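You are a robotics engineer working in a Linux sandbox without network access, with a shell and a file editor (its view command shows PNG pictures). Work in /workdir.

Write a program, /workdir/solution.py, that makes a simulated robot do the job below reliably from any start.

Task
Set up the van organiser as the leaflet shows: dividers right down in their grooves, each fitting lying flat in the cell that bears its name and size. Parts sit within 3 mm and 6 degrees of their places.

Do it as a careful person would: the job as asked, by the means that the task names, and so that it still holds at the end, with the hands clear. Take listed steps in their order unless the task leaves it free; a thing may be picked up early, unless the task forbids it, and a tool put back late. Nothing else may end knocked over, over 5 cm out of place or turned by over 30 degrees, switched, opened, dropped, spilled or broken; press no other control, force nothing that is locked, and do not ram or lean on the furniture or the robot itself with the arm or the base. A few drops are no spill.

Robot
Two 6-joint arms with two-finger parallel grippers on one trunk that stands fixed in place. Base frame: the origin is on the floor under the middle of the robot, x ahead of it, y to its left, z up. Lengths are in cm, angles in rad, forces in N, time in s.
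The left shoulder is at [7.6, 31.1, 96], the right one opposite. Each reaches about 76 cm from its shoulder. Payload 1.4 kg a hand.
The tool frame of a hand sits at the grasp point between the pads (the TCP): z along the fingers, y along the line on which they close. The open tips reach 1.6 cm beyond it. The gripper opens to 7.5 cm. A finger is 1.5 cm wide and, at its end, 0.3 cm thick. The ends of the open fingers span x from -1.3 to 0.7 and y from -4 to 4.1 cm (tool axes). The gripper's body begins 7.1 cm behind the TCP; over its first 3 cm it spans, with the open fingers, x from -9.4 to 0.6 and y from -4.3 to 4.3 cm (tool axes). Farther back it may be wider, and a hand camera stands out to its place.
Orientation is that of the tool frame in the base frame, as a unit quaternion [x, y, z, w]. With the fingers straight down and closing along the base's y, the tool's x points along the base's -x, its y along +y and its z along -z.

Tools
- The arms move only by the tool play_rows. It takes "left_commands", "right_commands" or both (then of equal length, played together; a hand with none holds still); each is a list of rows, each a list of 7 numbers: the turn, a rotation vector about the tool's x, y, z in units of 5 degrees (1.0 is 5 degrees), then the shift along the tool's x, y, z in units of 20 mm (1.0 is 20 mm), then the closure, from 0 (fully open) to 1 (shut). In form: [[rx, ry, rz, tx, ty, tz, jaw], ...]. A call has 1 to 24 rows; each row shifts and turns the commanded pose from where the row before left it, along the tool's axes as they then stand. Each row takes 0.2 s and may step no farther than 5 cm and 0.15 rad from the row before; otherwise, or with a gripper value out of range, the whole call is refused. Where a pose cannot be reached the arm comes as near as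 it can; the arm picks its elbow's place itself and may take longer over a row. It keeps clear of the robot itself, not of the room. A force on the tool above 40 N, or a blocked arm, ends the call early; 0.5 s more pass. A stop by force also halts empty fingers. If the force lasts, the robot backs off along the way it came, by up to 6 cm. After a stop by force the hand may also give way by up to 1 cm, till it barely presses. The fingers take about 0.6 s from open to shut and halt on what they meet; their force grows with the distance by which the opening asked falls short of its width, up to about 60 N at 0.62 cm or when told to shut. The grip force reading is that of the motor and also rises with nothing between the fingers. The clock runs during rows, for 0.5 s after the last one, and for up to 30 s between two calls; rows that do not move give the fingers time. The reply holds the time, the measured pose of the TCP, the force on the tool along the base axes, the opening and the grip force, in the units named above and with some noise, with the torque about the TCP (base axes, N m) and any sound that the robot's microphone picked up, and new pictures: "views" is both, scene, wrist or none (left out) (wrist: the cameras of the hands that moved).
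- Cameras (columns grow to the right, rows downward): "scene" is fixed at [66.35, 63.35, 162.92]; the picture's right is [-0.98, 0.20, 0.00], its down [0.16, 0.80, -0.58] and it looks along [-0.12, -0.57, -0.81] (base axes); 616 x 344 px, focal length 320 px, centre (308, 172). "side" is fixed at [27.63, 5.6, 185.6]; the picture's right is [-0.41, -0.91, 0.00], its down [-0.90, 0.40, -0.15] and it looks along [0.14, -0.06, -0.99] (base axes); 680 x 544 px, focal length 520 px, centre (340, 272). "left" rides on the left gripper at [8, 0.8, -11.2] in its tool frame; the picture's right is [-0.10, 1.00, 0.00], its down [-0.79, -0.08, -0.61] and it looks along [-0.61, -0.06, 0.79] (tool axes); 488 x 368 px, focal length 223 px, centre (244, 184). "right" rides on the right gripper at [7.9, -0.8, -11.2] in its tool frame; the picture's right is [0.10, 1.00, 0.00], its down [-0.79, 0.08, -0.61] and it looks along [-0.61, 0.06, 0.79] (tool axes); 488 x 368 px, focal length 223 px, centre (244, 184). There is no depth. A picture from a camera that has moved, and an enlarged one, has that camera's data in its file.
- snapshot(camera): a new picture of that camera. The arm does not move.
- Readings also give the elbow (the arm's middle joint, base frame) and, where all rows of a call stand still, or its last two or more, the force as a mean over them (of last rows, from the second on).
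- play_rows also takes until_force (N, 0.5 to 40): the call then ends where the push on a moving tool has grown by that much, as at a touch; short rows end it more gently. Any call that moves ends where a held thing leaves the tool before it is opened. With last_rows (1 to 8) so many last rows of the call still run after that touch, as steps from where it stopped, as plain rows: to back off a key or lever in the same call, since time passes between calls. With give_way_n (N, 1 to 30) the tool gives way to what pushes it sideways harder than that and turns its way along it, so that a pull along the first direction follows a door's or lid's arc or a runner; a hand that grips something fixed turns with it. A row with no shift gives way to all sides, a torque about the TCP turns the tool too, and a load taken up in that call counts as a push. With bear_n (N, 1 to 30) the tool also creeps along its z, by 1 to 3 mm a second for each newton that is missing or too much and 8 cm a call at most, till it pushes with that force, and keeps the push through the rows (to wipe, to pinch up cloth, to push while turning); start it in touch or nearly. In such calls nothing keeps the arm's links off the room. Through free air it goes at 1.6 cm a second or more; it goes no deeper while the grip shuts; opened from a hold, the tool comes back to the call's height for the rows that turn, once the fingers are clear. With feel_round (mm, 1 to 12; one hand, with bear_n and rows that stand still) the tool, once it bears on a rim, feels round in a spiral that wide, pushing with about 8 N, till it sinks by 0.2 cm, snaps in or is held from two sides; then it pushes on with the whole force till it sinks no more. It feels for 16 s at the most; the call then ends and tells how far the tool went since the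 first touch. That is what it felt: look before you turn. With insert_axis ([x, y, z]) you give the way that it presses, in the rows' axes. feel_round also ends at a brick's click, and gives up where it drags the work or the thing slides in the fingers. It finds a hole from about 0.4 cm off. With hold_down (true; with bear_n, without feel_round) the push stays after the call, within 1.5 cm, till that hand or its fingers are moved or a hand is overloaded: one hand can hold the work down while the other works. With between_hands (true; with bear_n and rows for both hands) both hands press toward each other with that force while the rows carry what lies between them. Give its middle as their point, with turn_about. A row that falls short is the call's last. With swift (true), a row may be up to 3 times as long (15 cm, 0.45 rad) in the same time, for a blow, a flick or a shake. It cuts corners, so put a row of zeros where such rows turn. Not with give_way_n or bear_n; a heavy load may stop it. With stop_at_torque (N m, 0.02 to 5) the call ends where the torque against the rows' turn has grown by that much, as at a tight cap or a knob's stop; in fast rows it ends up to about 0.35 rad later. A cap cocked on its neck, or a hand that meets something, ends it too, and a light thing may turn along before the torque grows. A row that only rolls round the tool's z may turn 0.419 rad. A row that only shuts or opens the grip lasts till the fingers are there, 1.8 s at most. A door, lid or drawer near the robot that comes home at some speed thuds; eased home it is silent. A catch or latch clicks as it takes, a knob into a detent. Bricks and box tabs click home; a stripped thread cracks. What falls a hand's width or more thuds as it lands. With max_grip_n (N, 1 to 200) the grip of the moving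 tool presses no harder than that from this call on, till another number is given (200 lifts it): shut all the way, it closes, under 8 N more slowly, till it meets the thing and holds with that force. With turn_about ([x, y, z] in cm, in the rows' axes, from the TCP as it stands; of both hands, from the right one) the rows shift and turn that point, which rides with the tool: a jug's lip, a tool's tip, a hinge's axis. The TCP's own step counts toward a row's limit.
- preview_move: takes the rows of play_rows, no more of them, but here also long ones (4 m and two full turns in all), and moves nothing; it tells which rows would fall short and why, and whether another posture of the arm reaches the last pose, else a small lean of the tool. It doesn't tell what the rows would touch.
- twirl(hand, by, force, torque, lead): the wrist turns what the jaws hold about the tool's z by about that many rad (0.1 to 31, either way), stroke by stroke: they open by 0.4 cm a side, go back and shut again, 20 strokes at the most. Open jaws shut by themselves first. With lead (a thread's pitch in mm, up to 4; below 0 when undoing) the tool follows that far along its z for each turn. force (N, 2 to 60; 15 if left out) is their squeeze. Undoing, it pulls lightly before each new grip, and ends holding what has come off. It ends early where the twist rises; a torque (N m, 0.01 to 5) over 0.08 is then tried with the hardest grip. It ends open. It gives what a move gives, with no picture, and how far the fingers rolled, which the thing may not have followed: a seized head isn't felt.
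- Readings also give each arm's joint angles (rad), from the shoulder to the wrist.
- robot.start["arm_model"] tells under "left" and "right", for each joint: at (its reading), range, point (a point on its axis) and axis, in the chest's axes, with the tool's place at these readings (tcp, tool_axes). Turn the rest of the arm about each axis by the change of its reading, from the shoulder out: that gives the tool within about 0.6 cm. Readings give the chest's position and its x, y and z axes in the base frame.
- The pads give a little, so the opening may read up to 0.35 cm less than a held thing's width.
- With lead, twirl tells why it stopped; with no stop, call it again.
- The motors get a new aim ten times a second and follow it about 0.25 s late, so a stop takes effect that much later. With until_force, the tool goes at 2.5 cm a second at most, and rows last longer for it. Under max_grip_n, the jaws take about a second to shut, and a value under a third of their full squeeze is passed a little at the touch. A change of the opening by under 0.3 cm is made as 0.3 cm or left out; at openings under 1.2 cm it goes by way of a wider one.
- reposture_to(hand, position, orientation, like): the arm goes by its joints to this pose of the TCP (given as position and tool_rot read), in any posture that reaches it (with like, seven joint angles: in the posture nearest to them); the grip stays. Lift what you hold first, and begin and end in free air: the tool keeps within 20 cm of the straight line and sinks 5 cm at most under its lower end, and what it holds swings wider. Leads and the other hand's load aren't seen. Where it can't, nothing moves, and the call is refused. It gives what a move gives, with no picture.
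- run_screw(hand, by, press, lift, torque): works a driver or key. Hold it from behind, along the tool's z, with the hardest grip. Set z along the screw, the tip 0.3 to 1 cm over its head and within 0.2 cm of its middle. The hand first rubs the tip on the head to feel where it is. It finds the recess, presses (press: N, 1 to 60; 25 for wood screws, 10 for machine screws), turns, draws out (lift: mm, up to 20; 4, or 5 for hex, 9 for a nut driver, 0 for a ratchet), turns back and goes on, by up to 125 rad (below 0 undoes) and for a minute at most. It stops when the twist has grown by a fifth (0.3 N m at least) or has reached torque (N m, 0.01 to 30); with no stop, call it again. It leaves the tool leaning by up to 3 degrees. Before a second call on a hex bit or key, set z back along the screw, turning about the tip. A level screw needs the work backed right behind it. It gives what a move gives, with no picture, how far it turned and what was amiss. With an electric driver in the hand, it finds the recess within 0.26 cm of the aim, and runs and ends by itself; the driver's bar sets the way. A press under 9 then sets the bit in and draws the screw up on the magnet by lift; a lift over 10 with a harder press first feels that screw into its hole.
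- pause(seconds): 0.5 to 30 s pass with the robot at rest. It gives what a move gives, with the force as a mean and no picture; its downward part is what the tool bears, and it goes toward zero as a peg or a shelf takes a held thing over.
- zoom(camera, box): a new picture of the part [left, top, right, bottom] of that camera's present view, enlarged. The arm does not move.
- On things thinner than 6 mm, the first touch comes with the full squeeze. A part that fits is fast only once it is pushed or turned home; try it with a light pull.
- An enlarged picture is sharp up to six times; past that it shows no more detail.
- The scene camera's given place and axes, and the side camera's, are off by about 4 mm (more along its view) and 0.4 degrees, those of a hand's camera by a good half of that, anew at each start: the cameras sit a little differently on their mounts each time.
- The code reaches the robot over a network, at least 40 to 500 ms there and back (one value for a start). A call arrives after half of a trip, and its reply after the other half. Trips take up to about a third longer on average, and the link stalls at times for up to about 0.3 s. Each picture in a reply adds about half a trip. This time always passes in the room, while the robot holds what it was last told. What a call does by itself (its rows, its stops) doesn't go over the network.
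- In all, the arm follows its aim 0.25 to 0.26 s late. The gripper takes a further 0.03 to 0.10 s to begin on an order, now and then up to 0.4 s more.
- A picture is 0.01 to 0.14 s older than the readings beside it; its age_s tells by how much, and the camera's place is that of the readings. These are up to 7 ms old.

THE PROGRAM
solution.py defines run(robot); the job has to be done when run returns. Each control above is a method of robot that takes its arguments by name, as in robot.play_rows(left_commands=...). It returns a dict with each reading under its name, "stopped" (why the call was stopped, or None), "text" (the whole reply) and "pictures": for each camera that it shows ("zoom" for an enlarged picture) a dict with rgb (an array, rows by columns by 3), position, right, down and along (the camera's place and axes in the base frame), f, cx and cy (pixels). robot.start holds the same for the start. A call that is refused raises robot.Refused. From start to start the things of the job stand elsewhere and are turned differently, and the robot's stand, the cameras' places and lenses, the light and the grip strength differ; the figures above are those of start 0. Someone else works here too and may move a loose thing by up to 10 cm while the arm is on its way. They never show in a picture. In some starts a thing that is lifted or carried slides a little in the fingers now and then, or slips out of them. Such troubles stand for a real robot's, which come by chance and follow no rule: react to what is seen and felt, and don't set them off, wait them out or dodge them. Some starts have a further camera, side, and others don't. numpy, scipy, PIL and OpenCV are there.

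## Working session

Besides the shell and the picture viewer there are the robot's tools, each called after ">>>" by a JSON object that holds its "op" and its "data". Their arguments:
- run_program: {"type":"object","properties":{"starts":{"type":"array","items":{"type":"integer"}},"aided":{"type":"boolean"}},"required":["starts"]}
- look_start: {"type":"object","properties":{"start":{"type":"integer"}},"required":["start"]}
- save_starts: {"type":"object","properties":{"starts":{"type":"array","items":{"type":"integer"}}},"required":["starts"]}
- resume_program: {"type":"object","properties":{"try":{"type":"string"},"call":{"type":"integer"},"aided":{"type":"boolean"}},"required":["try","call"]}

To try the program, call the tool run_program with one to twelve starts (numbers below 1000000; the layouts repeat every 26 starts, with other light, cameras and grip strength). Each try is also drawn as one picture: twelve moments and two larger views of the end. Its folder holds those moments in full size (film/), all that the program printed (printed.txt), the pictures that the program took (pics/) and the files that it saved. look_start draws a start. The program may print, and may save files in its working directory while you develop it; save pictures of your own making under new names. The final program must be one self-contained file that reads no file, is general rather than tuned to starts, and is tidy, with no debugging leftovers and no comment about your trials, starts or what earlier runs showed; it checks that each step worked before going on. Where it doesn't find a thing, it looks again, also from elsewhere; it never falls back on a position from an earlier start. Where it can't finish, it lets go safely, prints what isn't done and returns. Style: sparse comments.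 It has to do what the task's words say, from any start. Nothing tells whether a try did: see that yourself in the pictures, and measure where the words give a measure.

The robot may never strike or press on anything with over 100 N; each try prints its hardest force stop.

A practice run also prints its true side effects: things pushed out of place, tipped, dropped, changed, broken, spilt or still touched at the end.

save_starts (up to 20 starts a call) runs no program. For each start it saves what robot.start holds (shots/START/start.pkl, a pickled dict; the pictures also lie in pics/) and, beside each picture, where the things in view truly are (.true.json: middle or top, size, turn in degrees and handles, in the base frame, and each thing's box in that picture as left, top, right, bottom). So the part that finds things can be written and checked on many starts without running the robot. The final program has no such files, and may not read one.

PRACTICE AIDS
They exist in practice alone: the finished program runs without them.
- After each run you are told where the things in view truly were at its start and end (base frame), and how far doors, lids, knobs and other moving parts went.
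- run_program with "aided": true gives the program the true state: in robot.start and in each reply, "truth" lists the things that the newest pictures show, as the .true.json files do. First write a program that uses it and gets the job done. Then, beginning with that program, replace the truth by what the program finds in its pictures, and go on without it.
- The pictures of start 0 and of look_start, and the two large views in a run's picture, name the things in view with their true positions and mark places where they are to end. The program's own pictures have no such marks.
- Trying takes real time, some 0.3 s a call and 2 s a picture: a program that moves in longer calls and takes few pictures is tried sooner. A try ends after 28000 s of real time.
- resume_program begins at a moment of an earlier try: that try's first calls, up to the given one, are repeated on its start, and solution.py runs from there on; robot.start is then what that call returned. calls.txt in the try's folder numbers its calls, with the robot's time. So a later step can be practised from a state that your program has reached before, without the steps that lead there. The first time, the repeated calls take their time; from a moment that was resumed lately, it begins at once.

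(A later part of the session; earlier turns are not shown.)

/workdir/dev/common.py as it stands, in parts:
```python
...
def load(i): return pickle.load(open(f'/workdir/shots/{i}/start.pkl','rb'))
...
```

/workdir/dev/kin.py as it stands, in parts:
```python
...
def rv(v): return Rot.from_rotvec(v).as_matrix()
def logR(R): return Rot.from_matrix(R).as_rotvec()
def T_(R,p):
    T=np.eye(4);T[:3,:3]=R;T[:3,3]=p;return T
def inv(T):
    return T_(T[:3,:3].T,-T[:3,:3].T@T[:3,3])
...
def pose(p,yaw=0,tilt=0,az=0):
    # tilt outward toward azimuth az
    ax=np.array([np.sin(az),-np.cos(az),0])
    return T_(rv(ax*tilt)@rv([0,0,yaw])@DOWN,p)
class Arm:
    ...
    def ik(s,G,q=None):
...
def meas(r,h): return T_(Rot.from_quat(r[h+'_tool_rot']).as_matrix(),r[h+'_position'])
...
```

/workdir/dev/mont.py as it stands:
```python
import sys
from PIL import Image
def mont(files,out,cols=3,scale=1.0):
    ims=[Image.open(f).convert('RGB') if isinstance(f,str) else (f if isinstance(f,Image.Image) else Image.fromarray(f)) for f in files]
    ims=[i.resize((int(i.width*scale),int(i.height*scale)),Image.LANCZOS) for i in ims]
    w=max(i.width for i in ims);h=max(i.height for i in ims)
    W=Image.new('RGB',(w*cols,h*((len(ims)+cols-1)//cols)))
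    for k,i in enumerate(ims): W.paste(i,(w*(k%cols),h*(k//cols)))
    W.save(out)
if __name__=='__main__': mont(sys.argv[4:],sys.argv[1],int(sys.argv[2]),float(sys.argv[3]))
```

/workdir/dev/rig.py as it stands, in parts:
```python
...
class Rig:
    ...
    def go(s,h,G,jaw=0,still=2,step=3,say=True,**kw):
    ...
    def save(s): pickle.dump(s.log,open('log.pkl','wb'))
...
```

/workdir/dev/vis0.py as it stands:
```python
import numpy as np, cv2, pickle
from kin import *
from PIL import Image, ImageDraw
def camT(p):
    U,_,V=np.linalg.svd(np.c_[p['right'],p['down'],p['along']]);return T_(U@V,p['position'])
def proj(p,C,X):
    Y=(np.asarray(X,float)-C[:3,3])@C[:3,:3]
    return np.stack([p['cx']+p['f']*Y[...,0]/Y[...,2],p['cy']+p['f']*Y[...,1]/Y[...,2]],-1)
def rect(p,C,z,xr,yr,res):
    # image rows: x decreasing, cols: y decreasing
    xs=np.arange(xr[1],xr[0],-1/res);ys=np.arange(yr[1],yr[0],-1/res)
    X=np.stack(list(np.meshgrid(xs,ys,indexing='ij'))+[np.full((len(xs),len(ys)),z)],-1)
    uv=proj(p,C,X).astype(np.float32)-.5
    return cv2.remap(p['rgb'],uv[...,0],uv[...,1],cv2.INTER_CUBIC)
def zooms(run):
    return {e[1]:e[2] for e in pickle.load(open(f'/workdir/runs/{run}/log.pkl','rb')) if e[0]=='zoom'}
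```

View /workdir/view/top.png

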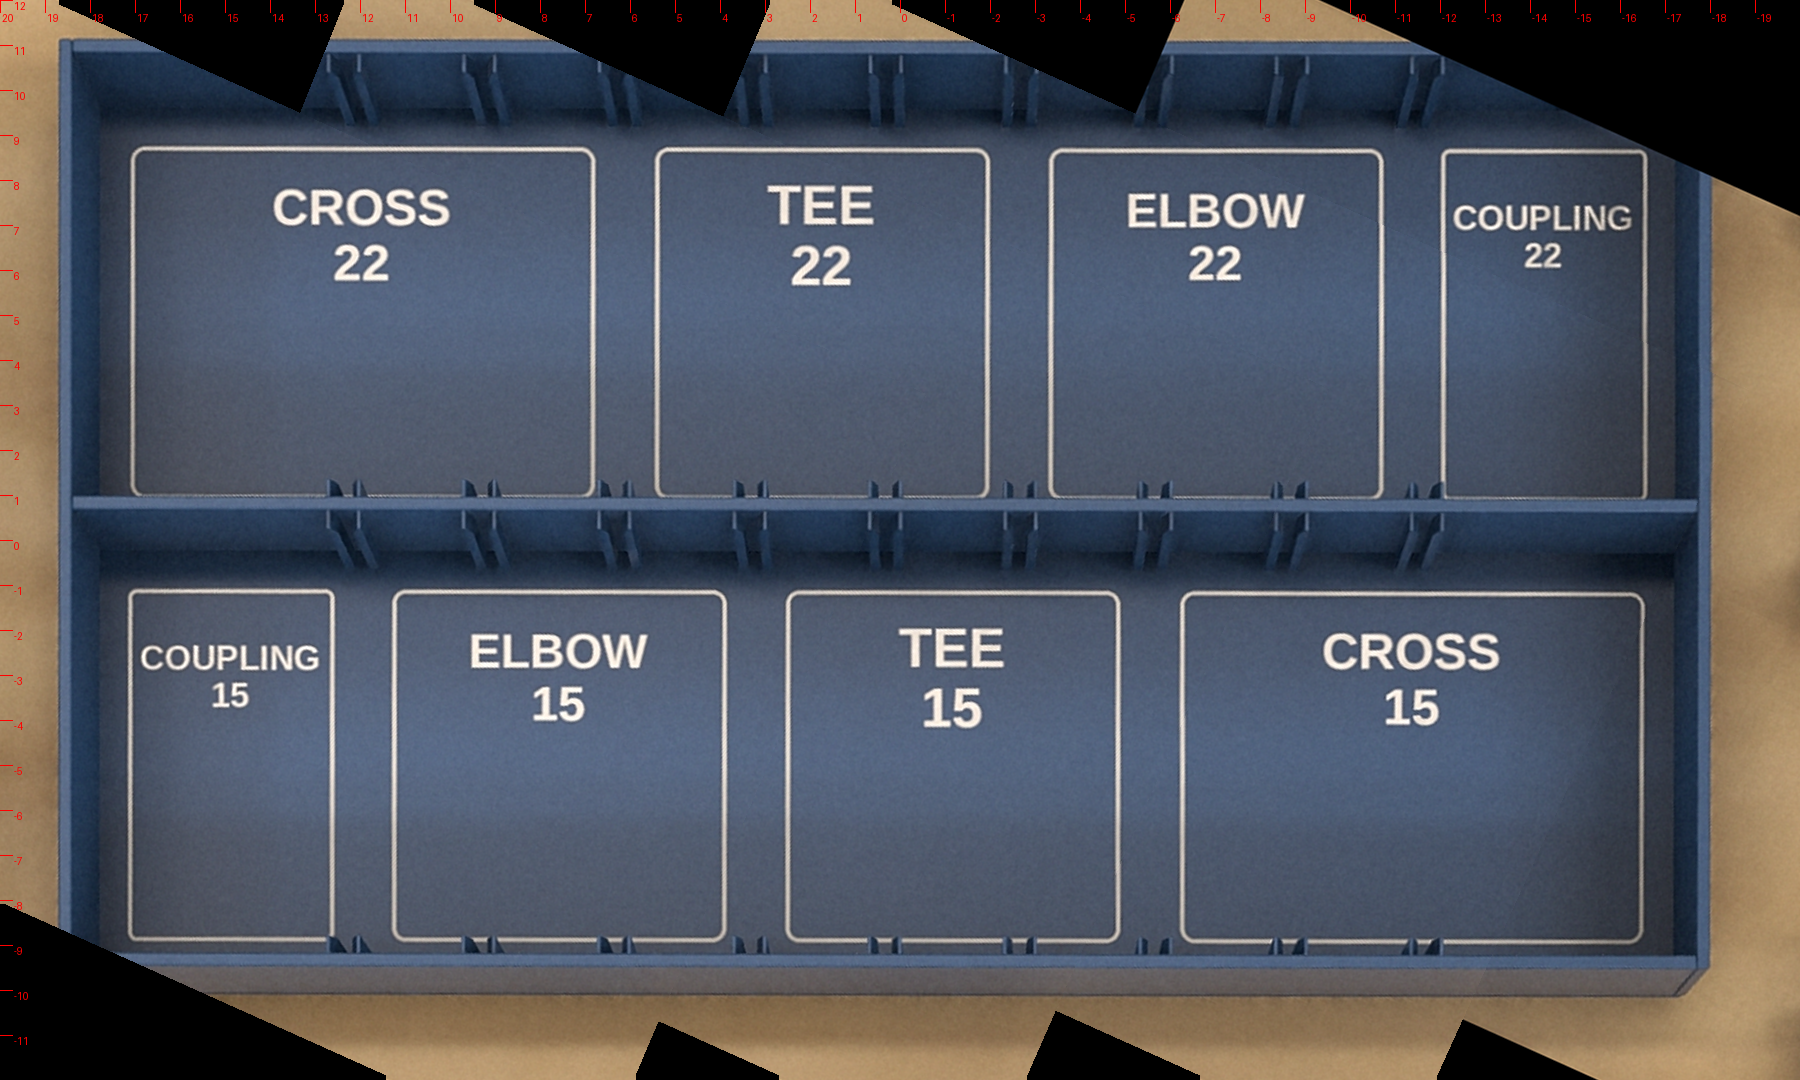

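```bash
cd /workdir/dev && python3 - <<'E'
from vis0 import *
from scipy.signal import find_peaks
def peaks(prof,res,o,prom=25):
    k,_=find_peaks(prof,prominence=prom);out=[]
    for i in k:
        w=prof[max(0,i-7):i+8]-max(prof[max(0,i-7)],prof[min(len(prof)-1,i+7)]);w=np.clip(w,0,None)
        out.append((round(o-((np.arange(len(w))+max(0,i-7))*w).sum()/w.sum()/res,3),round(w.sum()/w.max()/res,3)))
    return [(float(a),float(b)) for a,b in out]
f=np.array(Image.open('../view/floor.png')).astype(float)[...,0]
print('far',peaks(f[(12-5)*45:(12-3)*45].mean(0),45,20))
print('near',peaks(f[(12+5)*45:(12+7)*45].mean(0),45,20))
print('x',peaks(f[:,(20-8)*45:int((20-7.4)*45)].mean(1),45,12))
print('x',peaks(f[:,(20-16.8).__mul__(45).__int__():int((20-16.5)*45)].mean(1),45,12))
t=np.array(Image.open('../view/top.png')).astype(float)[...,2]
def edges(prof,o):
    g=np.abs(np.gradient(prof));k,_=find_peaks(g,prominence=2.0)
    return [round(float(o-(i+(g[i-1]-g[i+1])/(2*(g[i-1]-2*g[i]+g[i+1])))/45),3) for i in k]
t0=np.array(Image.open('../view/top.png')).astype(float)
t=t0[...,2]-t0[...,0]*.3
print(edges(t[:,(20-15)*45:int((20-14)*45)].mean(1),12))
print(edges(t[300:400].mean(0),20))
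print(edges(t[518:526].mean(0),20))
im=Image.open('../view/top.png').crop((700,440,1100,600)).resize((1600,640),Image.BICUBIC)
# leaflet
src=np.float32([[123,321],[506,123],[572,323],[210,512]]);dst=np.float32([[1.7,1.75],[38.3,1.75],[38.3,22.25],[1.7,22.25]])*40
L=cv2.warpPerspective(np.array(Image.open('../runs/003_start0/leafA.png')),cv2.getPerspectiveTransform(src,dst),(1600,960),flags=cv2.INTER_CUBIC)
L=Image.fromarray(L);d=ImageDraw.Draw(L)
for x,ys in((5.05,(12,1.5,-7.5,-15)),(-5.05,(15,7.5,-1.5,-12))):
    for y in ys:
        u,v=(20-y)*40,(12-x)*40;d.line([(u-170,v),(u+170,v)],fill='red');d.line([(u,v-170),(u,v+170)],fill='red')
W=Image.new('RGB',(1600,1600));W.paste(L,(0,0));W.paste(im,(0,960));W.save('../view/a.png')
E
```

```text
far [(17.7, 0.088), (7.119, 0.1), (5.643, 0.099), (-1.95, 0.1), (-3.408, 0.102), (-11.008, 0.1), (-12.433, 0.102), (-17.077, 0.093)]
near [(17.758, 0.09), (13.114, 0.101), (11.688, 0.101), (4.097, 0.099), (2.64, 0.102), (-4.951, 0.099), (-6.432, 0.101), (-16.987, 0.092)]
x [(11.61, 0.096), (9.985, 0.094), (2.015, 0.052), (-0.194, 0.09), (-1.321, 0.099), (-1.792, 0.082), (-2.447, 0.105), (-2.713, 0.141), (-3.054, 0.148), (-8.19, 0.094), (-8.953, 0.164)]
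x [(11.685, 0.023), (10.003, 0.09), (2.023, 0.05), (-0.174, 0.087), (-1.49, 0.099), (-1.915, 0.099), (-8.172, 0.086), (-8.915, 0.13)]
[11.705, 11.519, 10.108, 9.194, 8.82, 8.75, 8.663, 8.596, 1.026, 0.976, 0.933, 0.697, -0.218, -1.002, -1.084, -1.17, -1.249, -2.344, -2.424, -2.594, -2.671, -2.795, -2.873, -2.936, -3.168, -3.246, -3.357, -3.447, -3.599, -3.689, -8.819, -8.901, -9.192, -9.427, -10.038, -10.144, -10.524]
[19.69, 19.58, 18.754, 18.667, 18.43, 17.177, 17.105, 17.019, 6.953, 6.885, 6.783, 5.459, 5.356, 5.29, -1.818, -1.884, -1.981, -2.049, -3.223, -3.291, -3.393, -10.574, -10.64, -10.737, -10.805, -11.952, -12.017, -12.115, -12.182, -16.505, -16.594, -16.668, -17.211, -17.271, -17.749, -17.981, -18.068]
[18.765, 18.664, 18.427, 18.061, 17.777, 14.117, 12.824, 12.755, 12.679, 12.504, 12.075, 12.003, 9.828, 9.748, 9.672, 9.533, 9.067, 8.991, 6.735, 6.662, 6.057, 5.98, 3.803, 3.729, 3.65, 3.047, 2.975, 1.236, 0.719, 0.646, 0.04, -0.041, -2.09, -2.29, -2.366, -2.968, -3.045, -5.217, -5.297, -5.378, -5.802, -5.979, -6.059, -6.139, -8.315, -8.39, -8.52, -8.799, -8.994, -9.072, -11.325, -11.4, -11.797, -12.0, -12.079, -16.398, -17.731, -17.972, -18.048]
```

View /workdir/view/a.png

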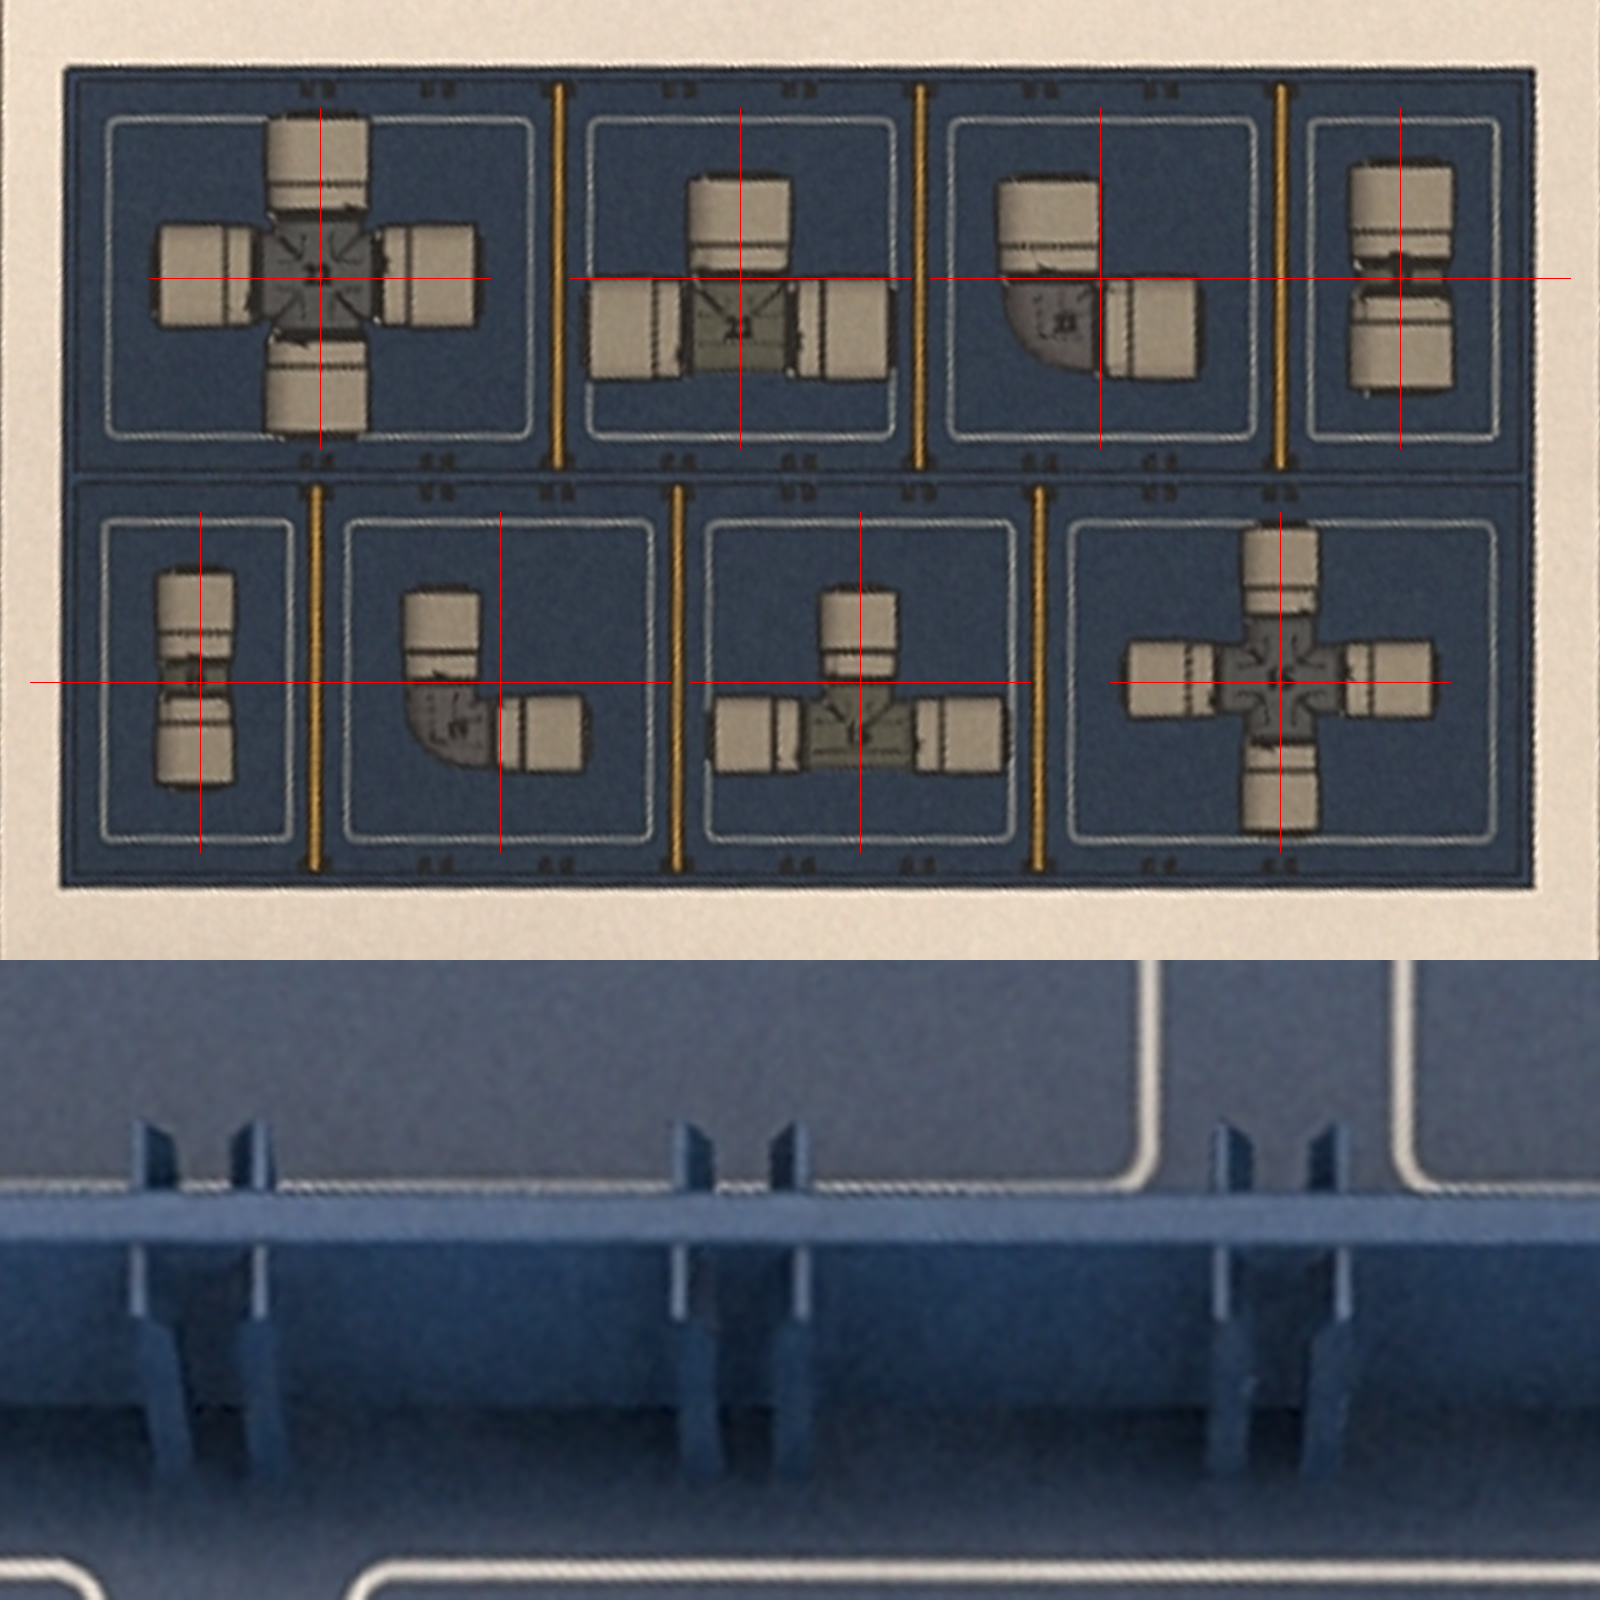

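```bash
cd /workdir && cat > solution.py <<'E'
import sys; sys.path.insert(0,'/workdir/dev')
from rig import *
def run(robot):
    g=Rig(robot)
    rng=np.random.default_rng(1)
    dv=[t for t in robot.start['truth'] if 'div' in t['name']]
    cx=dv[0]['centre'][0]+8.5; cy=min(t['centre'][1] for t in dv)-23
    print('tray',cx,cy)
    for h,sg in(('left',1),('right',-1)):
        home=g.cmd[h].copy()
        n=0
        while n<24:
            p=np.array([cx+rng.uniform(-8,7),cy+sg*rng.uniform(-4,16),rng.uniform(83,95)])
            az=np.arctan2(p[1]-30*sg,p[0]-6)
            G=pose(p,az*.5+rng.uniform(-1.3,1.3),rng.uniform(-.1,.5),az+rng.uniform(-.5,.5))
            ok=True;q=None
            w=logR(g.cmd[h][:3,:3].T@G[:3,:3])
            for a in np.linspace(0,1,8):
                A=T_(g.cmd[h][:3,:3]@rv(w*a),g.cmd[h][:3,3]*(1-a)+a*G[:3,3])
                q,e=g.arm[h].ik(A,q);L=g.arm[h].lim
                if e>.01 or (a>0 and ((q<L[:,0]+.04).any() or (q>L[:,1]-.04).any() or q[2]<.45)): ok=False;break
            if not ok: continue
            n+=1
            r=g.go(h,G,jaw=0,views='wrist',still=2)
            if 'reach' in r['text']: print('SHORT');g.cmd[h]=meas(r,h)
        g.go(h,pose([25,sg*45,98]))
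    g.save()
E
```

```text
(no output)
```

>>> {"op": "run_program", "data": {"starts": [0,1,6], "aided": true}}

```text
start 0: the program ran to its end; ended at 136 s after 50 calls; force stops 0; side effects: none; picture: runs/006_start0/film.png
truly, at the start (base frame, cm): large cross middle [44.8, -18.5, 74.5], turned -83.0 degrees; yellow divider middle [47.8, 47.0, 75.0], turned -90.0 degrees; large tee middle [37.6, -6.0, 73.9], turned 107.0 degrees; yellow divider middle [47.8, 43.6, 75.0], turned -90.0 degrees; large elbow middle [61.7, 40.9, 74.5], turned 61.0 degrees; yellow divider middle [47.8, 40.2, 75.0], turned -90.0 degrees; large coupling middle [43.1, -33.8, 74.5], turned 42.0 degrees; small coupling middle [71.6, 39.1, 73.9], turned 28.0 degrees; yellow divider middle [47.8, 36.8, 75.0], turned -90.0 degrees; small elbow middle [64.7, -16.6, 74.2], turned -55.0 degrees; yellow divider middle [47.8, 33.4, 75.0], turned -90.0 degrees; small tee middle [69.7, -27.6, 74.2], turned 65.0 degrees; yellow divider middle [47.8, 30.0, 75.0], turned -90.0 degrees; small cross middle [55.3, -18.5, 74.2], turned -85.0 degrees
truly, at the end (base frame, cm): large cross middle [44.8, -18.5, 74.5], turned -83.0 degrees; yellow divider middle [47.8, 47.0, 75.0], turned -90.0 degrees; large tee middle [37.6, -6.0, 73.9], turned 107.0 degrees; yellow divider middle [47.8, 43.6, 75.0], turned -90.0 degrees; large elbow middle [61.7, 40.9, 74.5], turned 61.0 degrees; yellow divider middle [47.8, 40.2, 75.0], turned -90.0 degrees; large coupling middle [43.1, -33.8, 74.5], turned 42.0 degrees; small coupling middle [71.6, 39.1, 73.9], turned 28.0 degrees; yellow divider middle [47.8, 36.8, 75.0], turned -90.0 degrees; small elbow middle [64.7, -16.6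, 74.2], turned -55.0 degrees; yellow divider middle [47.8, 33.4, 75.0], turned -90.0 degrees; small tee middle [69.7, -27.6, 74.2], turned 65.0 degrees; yellow divider middle [47.8, 30.0, 75.0], turned -90.0 degrees; small cross middle [55.3, -18.5, 74.2], turned -85.0 degrees
 dq [-0.06 -1.84  2.29 -1.76  1.47 -0.68] ik 0.001 F [-12.5, -7.3, -1.6] 7.51 0.2 None 80.2
right err [-0.813 -0.165 -2.186] dq [ 0.45  2.17 -0.16  0.84  0.6  -0.9 ] ik 0.0 F [15.7, 9.1, -1.7] 7.51 0.1 None 83.2
right err [ 0.572  0.312 -1.429] dq [ 0.47  1.88 -0.54 -1.4   1.54  1.05] ik 0.0 F [12.0, 6.4, 0.3] 7.51 0.1 None 85.2
right err [ 0.117 -0.144  0.965] dq [ 0.18 -0.93 -0.87  1.47  1.11 -0.79] ik 0.0 F [0.4, 0.0, 2.3] 7.51 0.2 None 87.3
right err [-0.563 -0.181 -1.735] dq [-0.12  2.33 -0.83  1.3  -0.85  0.78] ik 0.0 F [11.2, 6.3, -1.6] 7.51 0.1 None 91.6
right err [ 0.397 -0.452  0.544] dq [-0.33 -1.06  1.14 -0.72  1.28  0.78] ik 0.001 F [-12.4, -10.1, -1.6] 7.51 0.1 None 93.8
right err [-0.508 -0.053 -1.717] dq [-0.05  2.71 -2.06  2.07 -1.07 -0.87] ik 0.0 F [14.5, 10.0, 0.5] 7.51 0.1 None 95.7
right err [-0.494 -0.406 -1.85 ] dq [ 0.4   2.46 -0.81  1.19  1.61 -0.82] ik 0.0 F [15.9, 7.1, -0.8] 7.51 0.1 None 99.4
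right err [-0.062 -0.078  0.9  ] dq [ 0.5  -1.   -0.58  1.37  1.64 -0.81] ik 0.0 F [0.2, 1.0, 2.1] 7.51 0.1 None 101.5
right err [-0.438 -0.07   0.311] dq [-0.17 -1.    1.29  0.18 -0.83  0.69] ik 0.0 F [-7.0, -2.6, -0.2] 7.51 0.0 None 103.6
right err [-0.013 -0.642 -1.412] dq [-0.13  2.01 -1.29  1.21  1.55 -0.96] ik 0.0 F [13.5, 4.3, -1.5] 7.51 0.0 None 105.3
right err [0.158 0.467 1.124] dq [ 0.03 -1.34  0.53 -0.72 -0.95  0.83] ik 0.0 F [-14.9, -9.2, -2.3] 7.51 0.1 None 108.1
right err [-1.142  0.003 -1.975] dq [ 0.31  2.39 -0.41  1.36 -0.69 -0.92] ik 0.0 F [8.6, 4.6, -1.7] 7.51 0.0 None 110.5
right err [-0.389  0.031 -1.076] dq [ 0.08  1.75 -1.2   1.35 -0.74 -0.87] ik 0.0 F [11.7, 5.7, 0.8] 7.51 0.0 None 112.0
right err [ 0.475 -0.557  0.848] dq [-0.41 -2.04  2.1  -1.35  1.35  0.45] ik 0.0 F [-15.7, -7.5, -1.6] 7.51 0.1 None 114.2
right err [-0.574 -0.186 -1.631] dq [-0.06  1.91 -0.46  1.29 -0.92 -1.08] ik 0.0 F [12.6, 6.6, -0.2] 7.51 0.0 None 116.4
right err [-0.364 -0.246 -1.851] dq [ 0.39  2.43 -0.62  0.91  1.45  0.59] ik 0.0 F [14.1, 7.4, 1.2] 7.51 0.0 None 121.0
right err [0.195 0.056 1.159] dq [-0.22 -1.39  0.56 -0.92 -0.73 -1.03] ik 0.0 F [-9.8, -7.0, -2.6] 7.51 0.0 None 125.7
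right err [ 0.347 -0.022  0.7  ] dq [ 0.35 -1.34  0.84 -0.94  1.56  0.66] ik 0.0 F [-12.0, -5.1, -2.9] 7.51 0.0 None 127.7
right err [-0.407 -0.144 -1.785] dq [-0.23  2.48 -0.9   1.28 -0.88  0.53] ik 0.0 F [12.1, 8.4, 0.6] 7.51 0.1 None 130.7
right err [ 0.25  0.24 -0.47] dq [ 0.36 -0.25  1.15 -1.39 -0.39  1.04] ik 0.0 F [-2.8, 2.7, -4.2] 7.51 0.1 None 135.5

start 1: the program ran to its end; ended at 150 s after 50 calls; force stops 0; side effects: none; picture: runs/006_start1/film.png
truly, at the start (base frame, cm): large cross middle [39.9, -28.0, 74.5], turned 166.0 degrees; yellow divider middle [47.8, 37.0, 75.0], turned -90.0 degrees; large tee middle [52.2, -47.8, 73.8], turned -141.0 degrees; yellow divider middle [47.8, 33.6, 75.0], turned -90.0 degrees; large elbow middle [72.8, 27.5, 73.9], turned -173.0 degrees; yellow divider middle [47.8, 30.2, 75.0], turned -90.0 degrees; large coupling middle [38.1, -20.0, 74.1], turned -174.0 degrees; small coupling middle [62.0, 20.6, 74.2], turned 126.0 degrees; yellow divider middle [47.8, 26.8, 75.0], turned -90.0 degrees; small elbow middle [69.6, -29.7, 74.2], turned 169.0 degrees; yellow divider middle [47.8, 23.4, 75.0], turned -90.0 degrees; small tee middle [64.1, -38.0, 74.2], turned -170.0 degrees; yellow divider middle [47.8, 20.0, 75.0], turned -90.0 degrees; small cross middle [54.2, -30.5, 74.2], turned -171.0 degrees; blue thermometer middle [64.8, 47.4, 74.3], turned -90.0 degrees; red thermometer middle [64.8, 54.6, 74.3], turned -90.0 degrees
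truly, at the end (base frame, cm): large cross middle [39.9, -28.0, 74.5], turned 166.0 degrees; yellow divider middle [47.8, 37.0, 75.0], turned -90.0 degrees; large tee middle [52.2, -47.8, 73.8], turned -141.0 degrees; yellow divider middle [47.8, 33.6, 75.0], turned -90.0 degrees; large elbow middle [72.8, 27.5, 73.9], turned -173.0 degrees; yellow divider middle [47.8, 30.2, 75.0], turned -90.0 degrees; large coupling middle [38.1, -20.0, 74.1], turned -174.0 degrees; small coupling middle [62.0, 20.6, 74.2], turned 126.0 degrees; yellow divider middle [47.8, 26.8, 75.0], turned -90.0 degrees; small elbow middle [69.6, -29.7, 74.2], turned 169.0 degrees; yellow divider middle [47.8, 23.4, 75.0], turned -90.0 degrees; small tee middle [64.1, -38.0, 74.2], turned -170.0 degrees; yellow divider middle [47.8, 20.0, 75.0], turned -90.0 degrees; small cross middle [54.2, -30.5, 74.2], turned -171.0 degrees
.835] dq [-0.34 -1.39  0.76 -0.85 -0.94 -0.62] ik 0.0 F [-15.4, -5.1, -2.9] 7.49 0.0 None 87.3
right err [-0.053 -0.69  -1.326] dq [-0.4   2.46 -1.41  1.66  1.03  0.74] ik 0.0 F [13.9, 5.6, 2.0] 7.49 0.0 None 91.4
right err [0.032 0.599 0.823] dq [ 0.35 -1.53  1.05 -1.12 -0.85 -0.84] ik 0.0 F [-14.3, -4.7, -2.1] 7.49 0.1 None 95.1
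right err [-0.238 -0.843 -1.547] dq [-0.48  2.52 -1.4   1.7   1.06  0.71] ik 0.0 F [13.0, 5.1, -0.3] 7.49 0.1 None 99.3
right err [-0.424 -0.076 -1.23 ] dq [ 0.37  2.45 -1.65  1.92  0.94 -0.82] ik 0.0 F [12.1, 4.1, -0.8] 7.49 0.1 None 103.0
right err [0.068 0.192 1.72 ] dq [ 0.42 -1.59 -1.21  1.94  0.73 -0.98] ik 0.0 F [-0.9, 0.6, 2.8] 7.49 0.0 None 105.2
right err [-0.535 -0.226 -1.27 ] dq [-0.34  2.4  -1.33  1.69 -0.92  0.84] ik 0.0 F [14.4, 6.6, 0.6] 7.49 0.0 None 110.0
right err [-0.448  0.359  1.022] dq [ 0.36 -1.4   0.36  0.96 -0.79 -0.63] ik 0.0 F [-3.8, -0.5, 1.4] 7.49 0.1 None 113.3
right err [-0.528 -0.87  -1.929] dq [-0.44  2.31 -0.72  1.69  1.   -0.79] ik 0.0 F [12.0, 2.2, -2.1] 7.49 0.1 None 115.5
right err [ 0.166  0.098 -0.378] dq [-0.38  0.02  0.78 -1.26 -0.72  0.86] ik 0.0 F [-5.0, -2.5, -3.6] 7.49 0.1 None 118.9
right err [-0.691  0.486 -1.02 ] dq [ 0.49  1.28 -0.57  1.25 -0.69 -0.83] ik 0.0 F [9.6, 5.4, 2.4] 7.49 0.0 None 123.2
right err [-0.273 -0.222 -1.722] dq [ 0.02  2.63 -1.33  1.49  1.18  0.7 ] ik 0.0 F [14.2, 2.6, -0.8] 7.49 0.1 None 125.4
right err [0.309 0.431 1.218] dq [-0.12 -1.97  1.61 -1.66 -1.1   0.58] ik 0.0 F [-16.7, -7.1, -1.3] 7.49 0.1 None 127.5
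right err [ 0.178 -0.013 -1.356] dq [-0.55  2.19 -0.94 -0.18 -0.95  0.84] ik 0.0 F [14.7, 5.4, -0.5] 7.49 0.0 None 129.5
right err [ 0.423 -0.176  0.315] dq [-0.08 -0.81  1.03 -1.57  1.01  0.55] ik 0.0 F [-8.8, -5.2, -3.9] 7.49 0.0 None 131.5
right err [-0.372  0.293 -0.605] dq [ 0.21  1.05 -0.67  0.92 -0.62 -0.35] ik 0.0 F [7.8, 2.9, 1.1] 7.49 0.0 None 134.4
right err [-0.169 -0.199 -0.866] dq [-0.6   1.52 -0.98  1.02 -1.14 -0.9 ] ik 0.0 F [10.5, 2.6, 0.9] 7.49 0.0 None 135.9
right err [ 0.552 -0.418  1.027] dq [-0.35 -1.39  0.86 -1.2   1.1   0.71] ik 0.0 F [-17.4, -7.2, -3.6] 7.49 0.0 None 137.9
right err [ 0.451  0.149 -1.521] dq [ 0.25  1.83 -0.03 -1.63  0.64 -0.5 ] ik 0.0 F [14.5, 4.4, 0.9] 7.49 0.1 None 140.6
right err [ 0.415 -0.31   0.646] dq [-0.31 -0.41 -0.5   0.04  0.84  0.59] ik 0.0 F [-3.4, -3.1, -0.1] 7.49 0.1 None 145.3
right err [-0.07  0.03 -0.7 ] dq [-0.08  0.07  1.58 -1.39  0.13  0.55] ik 0.0 F [-1.7, 2.0, -4.6] 7.49 0.1 None 149.8

start 6: the program ran to its end; ended at 132 s after 50 calls; force stops 0; side effects: none; picture: runs/006_start6/film.png
truly, at the start (base frame, cm): large cross middle [30.1, -19.1, 74.5], turned -117.0 degrees; yellow divider middle [37.8, 47.0, 75.0], turned -90.0 degrees; large tee middle [44.1, -34.6, 74.5], turned -173.0 degrees; yellow divider middle [37.8, 43.6, 75.0], turned -90.0 degrees; large elbow middle [58.1, 42.4, 74.5], turned 105.0 degrees; yellow divider middle [37.8, 40.2, 75.0], turned -90.0 degrees; large coupling middle [35.2, -33.7, 74.5], turned -149.0 degrees; small coupling middle [64.5, 33.5, 73.0], turned -82.0 degrees; yellow divider middle [37.8, 36.8, 75.0], turned -90.0 degrees; small elbow middle [58.6, -16.9, 74.2], turned -72.0 degrees; yellow divider middle [37.8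, 33.4, 75.0], turned -90.0 degrees; small tee middle [58.6, -30.2, 74.2], turned 158.0 degrees; yellow divider middle [37.8, 30.0, 75.0], turned -90.0 degrees; small cross middle [45.9, -17.8, 74.2], turned -94.0 degrees; van organiser middle [46.3, 7.0, 75.2], turned -90.0 degrees; organiser kit board middle [45.3, 7.0, 73.2], turned -90.0 degrees
truly, at the end (base frame, cm): large cross middle [30.1, -19.1, 74.5], turned -117.0 degrees; yellow divider middle [37.8, 47.0, 75.0], turned -90.0 degrees; large tee middle [44.1, -34.6, 74.5], turned -173.0 degrees; yellow divider middle [37.8, 43.6, 75.0], turned -90.0 degrees; large elbow middle [58.1, 42.4, 74.5], turned 105.0 degrees; yellow divider middle [37.8, 40.2, 75.0], turned -90.0 degrees; large coupling middle [35.2, -33.7, 74.5], turned -149.0 degrees; small coupling middle [64.5, 33.5, 73.0], turned -82.0 degrees; yellow divider middle [37.8, 36.8, 75.0], turned -90.0 degrees; small elbow middle [58.6, -16.9, 74.2], turned -72.0 degrees; yellow divider middle [37.8, 33.4, 75.0], turned -90.0 degrees; small tee middle [58.6, -30.2, 74.2], turned 158.0 degrees; yellow divider middle [37.8, 30.0, 75.0], turned -90.0 degrees; small cross middle [45.9, -17.8, 74.2], turned -94.0 degrees; blue thermometer middle [54.8, 57.4, 74.3], turned -90.0 degrees; red thermometer middle [54.8, 64.6, 74.3], turned -90.0 degrees
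  0.698] dq [ 0.13 -1.11  0.81 -0.84 -1.14 -0.62] ik 0.0 F [-14.4, -6.7, -3.6] 7.5 0.1 None 81.6
right err [ 0.102 -0.663 -0.92 ] dq [-0.53  1.79 -0.68  0.9   1.08  0.72] ik 0.0 F [6.7, 4.7, -0.5] 7.5 0.0 None 84.6
right err [0.155 0.036 0.532] dq [-0.44 -1.68  1.66 -1.29 -1.02 -0.58] ik 0.0 F [-12.5, -12.4, -2.2] 7.5 0.0 None 86.4
right err [ 0.34  -0.713  0.678] dq [-0.47 -1.69  1.53 -0.04  1.04 -0.77] ik 0.0 F [-13.4, -13.5, -3.1] 7.5 0.2 None 88.2
right err [-0.522  0.191 -1.819] dq [ 0.17  2.58 -1.3   1.53 -0.93  0.9 ] ik 0.0 F [13.7, 10.8, 1.5] 7.5 0.1 None 90.6
right err [ 0.588 -0.245  0.507] dq [-0.24 -1.26  1.11 -0.99  1.06 -0.82] ik 0.0 F [-6.6, -7.4, -1.4] 7.5 0.0 None 92.8
right err [ 0.283 -0.007 -1.689] dq [-0.54  2.21 -0.53 -0.91 -0.59  0.75] ik 0.0 F [11.4, 11.1, -0.3] 7.5 0.0 None 95.1
right err [-0.353 -0.325 -1.47 ] dq [-0.39  2.31 -0.9   1.18 -1.35 -0.76] ik 0.0 F [11.9, 13.0, 0.9] 7.5 0.0 None 96.3
right err [-0.352  0.336  1.339] dq [ 0.39 -1.38 -0.24  1.   -0.52 -0.68] ik 0.001 F [-7.9, -2.7, 1.7] 7.5 0.1 None 100.8
right err [-0.016 -0.862 -1.625] dq [-0.51  2.23 -0.63  0.63  0.9   0.81] ik 0.0 F [13.4, 7.6, -1.2] 7.5 0.1 None 104.5
right err [ 0.073 -0.164 -0.669] dq [-0.43  0.23  1.05 -0.98 -1.02 -0.87] ik 0.0 F [-5.3, -5.3, -4.8] 7.5 0.2 None 107.0
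right err [-0.339 -0.276 -1.617] dq [-0.28  2.31 -1.09  1.24 -1.16 -0.76] ik 0.0 F [8.1, 10.2, -0.2] 7.5 0.1 None 109.4
right err [ 0.423 -0.043  0.505] dq [ 0.03 -1.33  1.06 -1.36  1.19  0.74] ik 0.0 F [-15.7, -9.7, -5.2] 7.5 0.1 None 111.5
right err [-0.171 -0.61   0.772] dq [-0.31 -1.55  1.07  0.95  0.27  0.8 ] ik 0.0 F [-11.7, -10.9, -1.2] 7.5 0.0 None 113.7
right err [-0.647  0.332 -1.254] dq [ 0.52  2.27 -1.16  1.19 -0.89  1.01] ik 0.0 F [9.1, 9.8, -1.0] 7.5 0.1 None 116.3
right err [ 0.164 -0.056  0.604] dq [-0.5  -1.65  1.53 -1.29 -1.03 -0.57] ik 0.0 F [-10.4, -12.1, -2.7] 7.5 0.0 None 118.5
right err [0.171 0.089 0.647] dq [ 0.41 -1.92  1.92 -1.67  1.37  0.83] ik 0.0 F [-13.4, -10.8, -3.0] 7.5 0.0 None 119.7
right err [-0.319 -0.379 -1.35 ] dq [ 0.29  2.14 -0.98  1.37  1.46  1.07] ik 0.0 F [11.0, 7.8, -0.2] 7.5 0.0 None 122.0
right err [0.239 0.243 0.7  ] dq [-0.28 -0.87 -0.16 -0.43 -0.99 -0.68] ik 0.0 F [-12.7, -12.6, -2.5] 7.5 0.0 None 124.4
right err [-0.729  0.229 -1.568] dq [ 0.45  2.44 -1.04  1.08 -0.79  1.  ] ik 0.0 F [10.0, 9.8, 0.0] 7.5 0.0 None 127.1
right err [-0.47  0.01 -0.18] dq [ 0.08 -1.39  1.86 -1.09  1.1   0.77] ik 0.0 F [-5.9, 3.7, -3.4] 7.5 0.0 None 131.5
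```

```bash
cd /workdir/dev && cat > trayfit0.py <<'E'
from vis0 import *
def skew(v):
    z=np.zeros(v.shape[:-1]);return np.stack([np.stack([z,-v[...,2],v[...,1]],-1),np.stack([v[...,2],z,-v[...,0]],-1),np.stack([-v[...,1],v[...,0],z],-1)],-2)
G0=dict(floor=.3,rim=4.0,rowx=5.05,hx=3.96,h12=5.25,h9=3.775,h6=2.31,c12=12.,c9a=1.5,c9b=7.5,c6=15.,L=18.3,W=10.25)
def model(g,step=.35):
    X=[];Tn=[];K=[];Out=[]
    def seg(a,b,k,out=(0,0,0),n=None):
        a=np.array(a,float);b=np.array(b,float)
        for t in (np.arange(n)+.5)/n: X.append(a+(b-a)*t);Tn.append((b-a)/np.linalg.norm(b-a));K.append(k);Out.append(out)
    for s in(1,-1):
        for c,h,n in((g['c12'],g['h12'],28),(g['c9a'],g['h9'],20),(-g['c9b'],g['h9'],20),(-g['c6'],g['h6'],12)):
            x=s*g['rowx'];y=s*c;z=g['floor'];hx=g['hx']
            for e in(1,-1):
                seg((x+e*hx,y-h+.35,z),(x+e*hx,y+h-.35,z),0,n=n);seg((x-hx+.35,y+e*h,z),(x+hx-.35,y+e*h,z),0,n=20)
    L,W,H=g['L'],g['W'],g['rim']
    for e in(1,-1):
        for z,k in((H,1),(0,2)):
            seg((e*W,-L,z),(e*W,L,z),k,(e,0,0),n=70);seg((-W,e*L,z),(W,e*L,z),k,(0,e,0),n=40)
    return np.array(X),np.array(Tn),np.array(K),np.array(Out,float)
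BOX=np.array([[[-10.25,-18.3,0],[-9.95,18.3,4]],[[9.95,-18.3,0],[10.25,18.3,4]],[[-.15,-18.3,0],[.15,18.3,4]],[[-10.25,18,0],[10.25,18.3,4]],[[-10.25,-18.3,0],[10.25,-18,4]]],float)
def hidden(X,c,B,m=.1):
    d=c-X;d=np.where(np.abs(d)<1e-9,1e-9,d)
    a=(B[None,:,0]-m-X[:,None])/d[:,None];b=(B[None,:,1]+m-X[:,None])/d[:,None]
    t0=np.minimum(a,b).max(2);t1=np.maximum(a,b).min(2)
    return ((t1>t0)&(t1>0)).any(1)
def samp(im,uv):
    sh=uv.shape[:-1];u=(uv.reshape(-1,2)-.5).astype(np.float32);n=len(u);pad=(-n)%1000
    u=np.r_[u,np.zeros((pad,2),np.float32)].reshape(-1,1000,2)
    return cv2.remap(im,u,None,cv2.INTER_LINEAR,borderMode=cv2.BORDER_REPLICATE).reshape(-1)[:n].reshape(sh)
def gripmask(p,hand):
    H,W=p['rgb'].shape[:2];m=np.zeros((H,W),np.uint8)
    if hand:
        rgb=cv2.GaussianBlur(p['rgb'],(0,0),1.5).astype(float)
        dark=((rgb.max(2)<95)&((rgb.max(2)-rgb.min(2))<.28*rgb.max(2)+2)).astype(np.uint8)
        v=(np.arange(H)-p['cy'])/p['f']*222.7+184
        dark[v<140]=0;dark[v>255]=1
        m=cv2.dilate(cv2.morphologyEx(dark,cv2.MORPH_OPEN,np.ones((5,5))),np.ones((7,7)))
    return m.astype(np.float32)
def chans(p):
    r=p['rgb'].astype(np.float32);return r[...,0]*.7+r[...,1]*.3,(r[...,0]-r[...,2])
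def measure(p,C,M,R,mask,ch):
    X,Tn,K,Out=M;c=C[:3,3]
    face=((c-X)*Out).sum(1)
    dist=np.linalg.norm(c-X,axis=1)
    ok=np.where(K==0,~hidden(X,c,BOX,.15),np.where(K==1,face<-.02*dist,face>.02*dist))
    ok&=((X-c)@C[:3,2]>3)
    uv=proj(p,C,X);H,W=mask.shape
    ok&=(uv[:,0]>4)&(uv[:,0]<W-4)&(uv[:,1]>4)&(uv[:,1]<H-4);ok&=samp(mask,np.clip(uv,0,5000))<.1
    i=np.nonzero(ok)[0];uv=uv[i]
    t=proj(p,C,X[i]+Tn[i]*.01)-uv;t/=np.linalg.norm(t,axis=1)[:,None];n=np.c_[-t[:,1],t[:,0]]
    o=proj(p,C,X[i]+Out[i]*.01)-uv;n*=np.where((o*n).sum(1)<0,-1,1)[:,None]
    w=int(max(3,round(2*1.2*.1*p['f']/np.median(dist[i]))))
    s=np.arange(-2*R-w-1,2*R+w+2)*.5
    P=uv[:,None,None]+s[None,:,None,None]*n[:,None,None]+np.array([-1.5,-.5,.5,1.5])[None,None,:,None]*t[:,None,None]
    a=samp(ch[0],P).mean(2);b=samp(ch[1],P).mean(2)
    from scipy.ndimage import gaussian_filter1d as gf
    a=gf(a,max(1,w/3),axis=1);b=gf(b,1.2,axis=1)
    ridge=a[:,w:-w]-(a[:,:-2*w]+a[:,2*w:])/2;gate=a[:,w:-w]-np.maximum(a[:,:-2*w],a[:,2*w:])
    stp=(b[:,w+2:len(s)-w+2]-b[:,w-2:len(s)-w-2])
    resp=np.where((K[i]==0)[:,None],ridge,stp);gate=np.where((K[i]==0)[:,None],gate,stp)
    ss=s[w:-w]
    pk=(resp[:,1:-1]>=resp[:,:-2])&(resp[:,1:-1]>resp[:,2:])
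    sc=np.where(pk,gate[:,1:-1],0)*np.exp(-.5*(ss[1:-1]/R)**2)
    k=sc.argmax(1)+1;j=np.arange(len(i));good=sc.max(1)>8
    y0,y1,y2=resp[j,k-1],resp[j,k],resp[j,k+1]
    d=ss[k]+.5*np.clip((y0-y2)/(2*(y0-2*y1+y2)-1e-9),-1,1)
    return i[good],(uv+d[:,None]*n)[good],n[good],len(i)
def fit(p,C,M,hand,Rs=(8,5,3,2,2)):
    mask=gripmask(p,hand);ch=chans(p);C=C.copy()
    for R in Rs:
        i,uv,n,tot=measure(p,C,M,R,mask,ch)
        if len(i)<20: return C,0,9,None
        for it in range(4):
            Y=(M[0][i]-C[:3,3])@C[:3,:3];r=((uv-proj(p,C,M[0][i]))*n).sum(1)
            g=p['f']/Y[:,2:]*np.c_[n,-(n*Y[:,:2]).sum(1)/Y[:,2]]
            J=np.c_[-g,np.cross(g,Y)]
            w=1/(1+(r/(R*.2))**2)**2*np.where(M[2][i]==0,1,.5)
            d=np.linalg.solve(J.T@(J*w[:,None])+np.diag([1,1,1,300,300,300.]),J.T@(w*r))
            C=C@T_(rv(d[3:]),d[:3])
    return C,(np.abs(r)<.5).sum()/tot,np.median(np.abs(r)),(i,uv,n,r)
def search(p,C,M,rng):
    best=None;mask=gripmask(p,True);r=p['rgb'].astype(np.float32)
    blue=((r[...,2]-r[...,0])>.12*r[...,2]+3).astype(np.float32)
    blue=cv2.morphologyEx(blue,cv2.MORPH_CLOSE,np.ones((5,5)));m=cv2.GaussianBlur((2*blue-1)*(1-mask),(0,0),2)
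    m[[0,-1]]=0;m[:,[0,-1]]=0
    X,Tn,K,Out=M;face=((C[:3,3]-X)*Out).sum(1);k=((K==1)&(face<0))|((K==2)&(face>0))
    P=np.r_[X[k]-Out[k]*.7,X[k]+Out[k]*.7][::2];wt=np.r_[np.ones(k.sum()),-np.ones(k.sum())][::2]
    mu=np.zeros(6);cov=np.diag(np.r_[.7,.7,.7,.06,.06,.06]**2);S0=np.sqrt(np.diag(cov))
    for it in range(8):
        D=rng.multivariate_normal(mu,cov,800);Rm=C[:3,:3]@rv(D[:,3:]);c=C[:3,3]+D[:,:3]@C[:3,:3].T
        Y=np.einsum('nki,nij->nkj',P[None]-c[:,None],Rm);uv=Y[...,:2]/np.maximum(Y[...,2:],1)*p['f']+[p['cx'],p['cy']]
        sc=samp(m,np.clip(uv,-9,2000))@wt-1.5*((D/S0)**2).sum(1);e=D[np.argsort(-sc)[:60]];mu=e.mean(0);cov=np.cov(e.T)*1.3
    return C@T_(rv(mu[3:]),mu[:3])
def draw(p,C,M,res):
    im=Image.fromarray(p['rgb']).resize((p['rgb'].shape[1]*2,p['rgb'].shape[0]*2),Image.BICUBIC);d=ImageDraw.Draw(im)
    if res:
      for u,r in zip(proj(p,C,M[0][res[0]])*2,res[3]): d.ellipse([u[0]-1.5,u[1]-1.5,u[0]+.5,u[1]+.5],fill='lime' if abs(r)<.5 else 'red')
    return im
E
python3 - <<'E'
from trayfit0 import *
from mont import mont
M=model(G0);rng=np.random.default_rng(0);out=[];ims=[]
for st,c in((0,(56.3,7)),(1,(56.3,-3)),(6,(46.3,7))):
    L=pickle.load(open(f'../runs/006_start{st}/log.pkl','rb'));Tt=T_(np.eye(3),[*c,73.2]);s=''
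    for e in L:
        if e[0]=='go' and e[3].get('pictures'):
            h=e[1];p=e[3]['pictures'][h];C0=inv(Tt)@camT(p)
            b=None
            for k in range(3):
                C=search(p,C0,M,rng);a=fit(p,C,M,True)
                if b is None or a[1]>b[1]: b=a
                if b[1]>.7:break
            C,q,med,res=b;s+=' %.2f/%.2f'%(q,med)
            r={k:v for k,v in e[3].items() if k!='pictures'}
            out.append(dict(st=st,h=h,G=e[2],r=r,C=Tt@C,C0=camT(p),q=q,res=res,p={k:v for k,v in p.items() if k!='rgb'},Tt=Tt))
            if len(ims)<6 and len(out)%7==0: ims.append(draw(p,C,M,res))
    print(s)
pickle.dump(out,open('cal.pkl','wb'));mont(ims,'../view/a.png',3,.66)
E
```

```text
 0.71/0.07 0.84/0.11 0.83/0.06 0.80/0.04 0.81/0.04 0.81/0.04 0.76/0.04 0.49/0.27 0.78/0.06 0.76/0.06 0.77/0.08 0.80/0.05 0.83/0.04 0.84/0.04 0.80/0.04 0.82/0.07 0.79/0.06 0.36/0.19 0.76/0.05 0.82/0.08 0.72/0.11 0.80/0.04 0.83/0.04 0.80/0.08 0.69/0.03 0.71/0.12 0.81/0.11 0.85/0.05 0.81/0.07 0.86/0.07 0.79/0.07 0.72/0.09 0.70/0.07 0.44/0.08 0.83/0.10 0.84/0.07 0.74/0.08 0.77/0.07 0.74/0.07 0.77/0.06 0.38/0.13 0.73/0.05 0.79/0.08 0.82/0.05 0.78/0.10 0.75/0.08 0.78/0.06 0.80/0.08
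 0.81/0.10 0.90/0.06 0.82/0.07 0.75/0.07 0.84/0.05 0.78/0.04 0.76/0.09 0.80/0.06 0.63/0.06 0.81/0.09 0.86/0.07 0.75/0.08 0.35/0.18 0.54/0.12 0.76/0.05 0.76/0.08 0.77/0.08 0.84/0.09 0.85/0.07 0.80/0.06 0.82/0.07 0.83/0.05 0.86/0.05 0.69/0.08 0.76/0.09 0.54/0.22 0.78/0.08 0.77/0.07 0.77/0.07 0.79/0.07 0.83/0.06 0.77/0.09 0.84/0.07 0.76/0.07 0.91/0.09 0.85/0.08 0.79/0.05 0.84/0.06 0.77/0.06 0.75/0.05 0.76/0.06 0.56/0.25 0.75/0.05 0.76/0.04 0.76/0.05 0.79/0.07 0.72/0.06 0.82/0.06
 0.71/0.06 0.77/0.15 0.86/0.07 0.77/0.06 0.75/0.04 0.82/0.07 0.74/0.04 0.81/0.06 0.80/0.04 0.81/0.05 0.79/0.07 0.83/0.12 0.81/0.07 0.78/0.14 0.81/0.04 0.78/0.08 0.75/0.06 0.87/0.07 0.86/0.05 0.87/0.09 0.80/0.03 0.38/0.35 0.55/0.22 0.77/0.08 0.86/0.09 0.79/0.05 0.85/0.07 0.82/0.08 0.89/0.07 0.82/0.06 0.86/0.07 0.36/0.13 0.85/0.10 0.86/0.06 0.82/0.09 0.90/0.08 0.72/0.03 0.76/0.07 0.79/0.07 0.79/0.05 0.80/0.09 0.80/0.06 0.91/0.09 0.82/0.06 0.81/0.06 0.44/0.27 0.75/0.06 0.18/0.63
```

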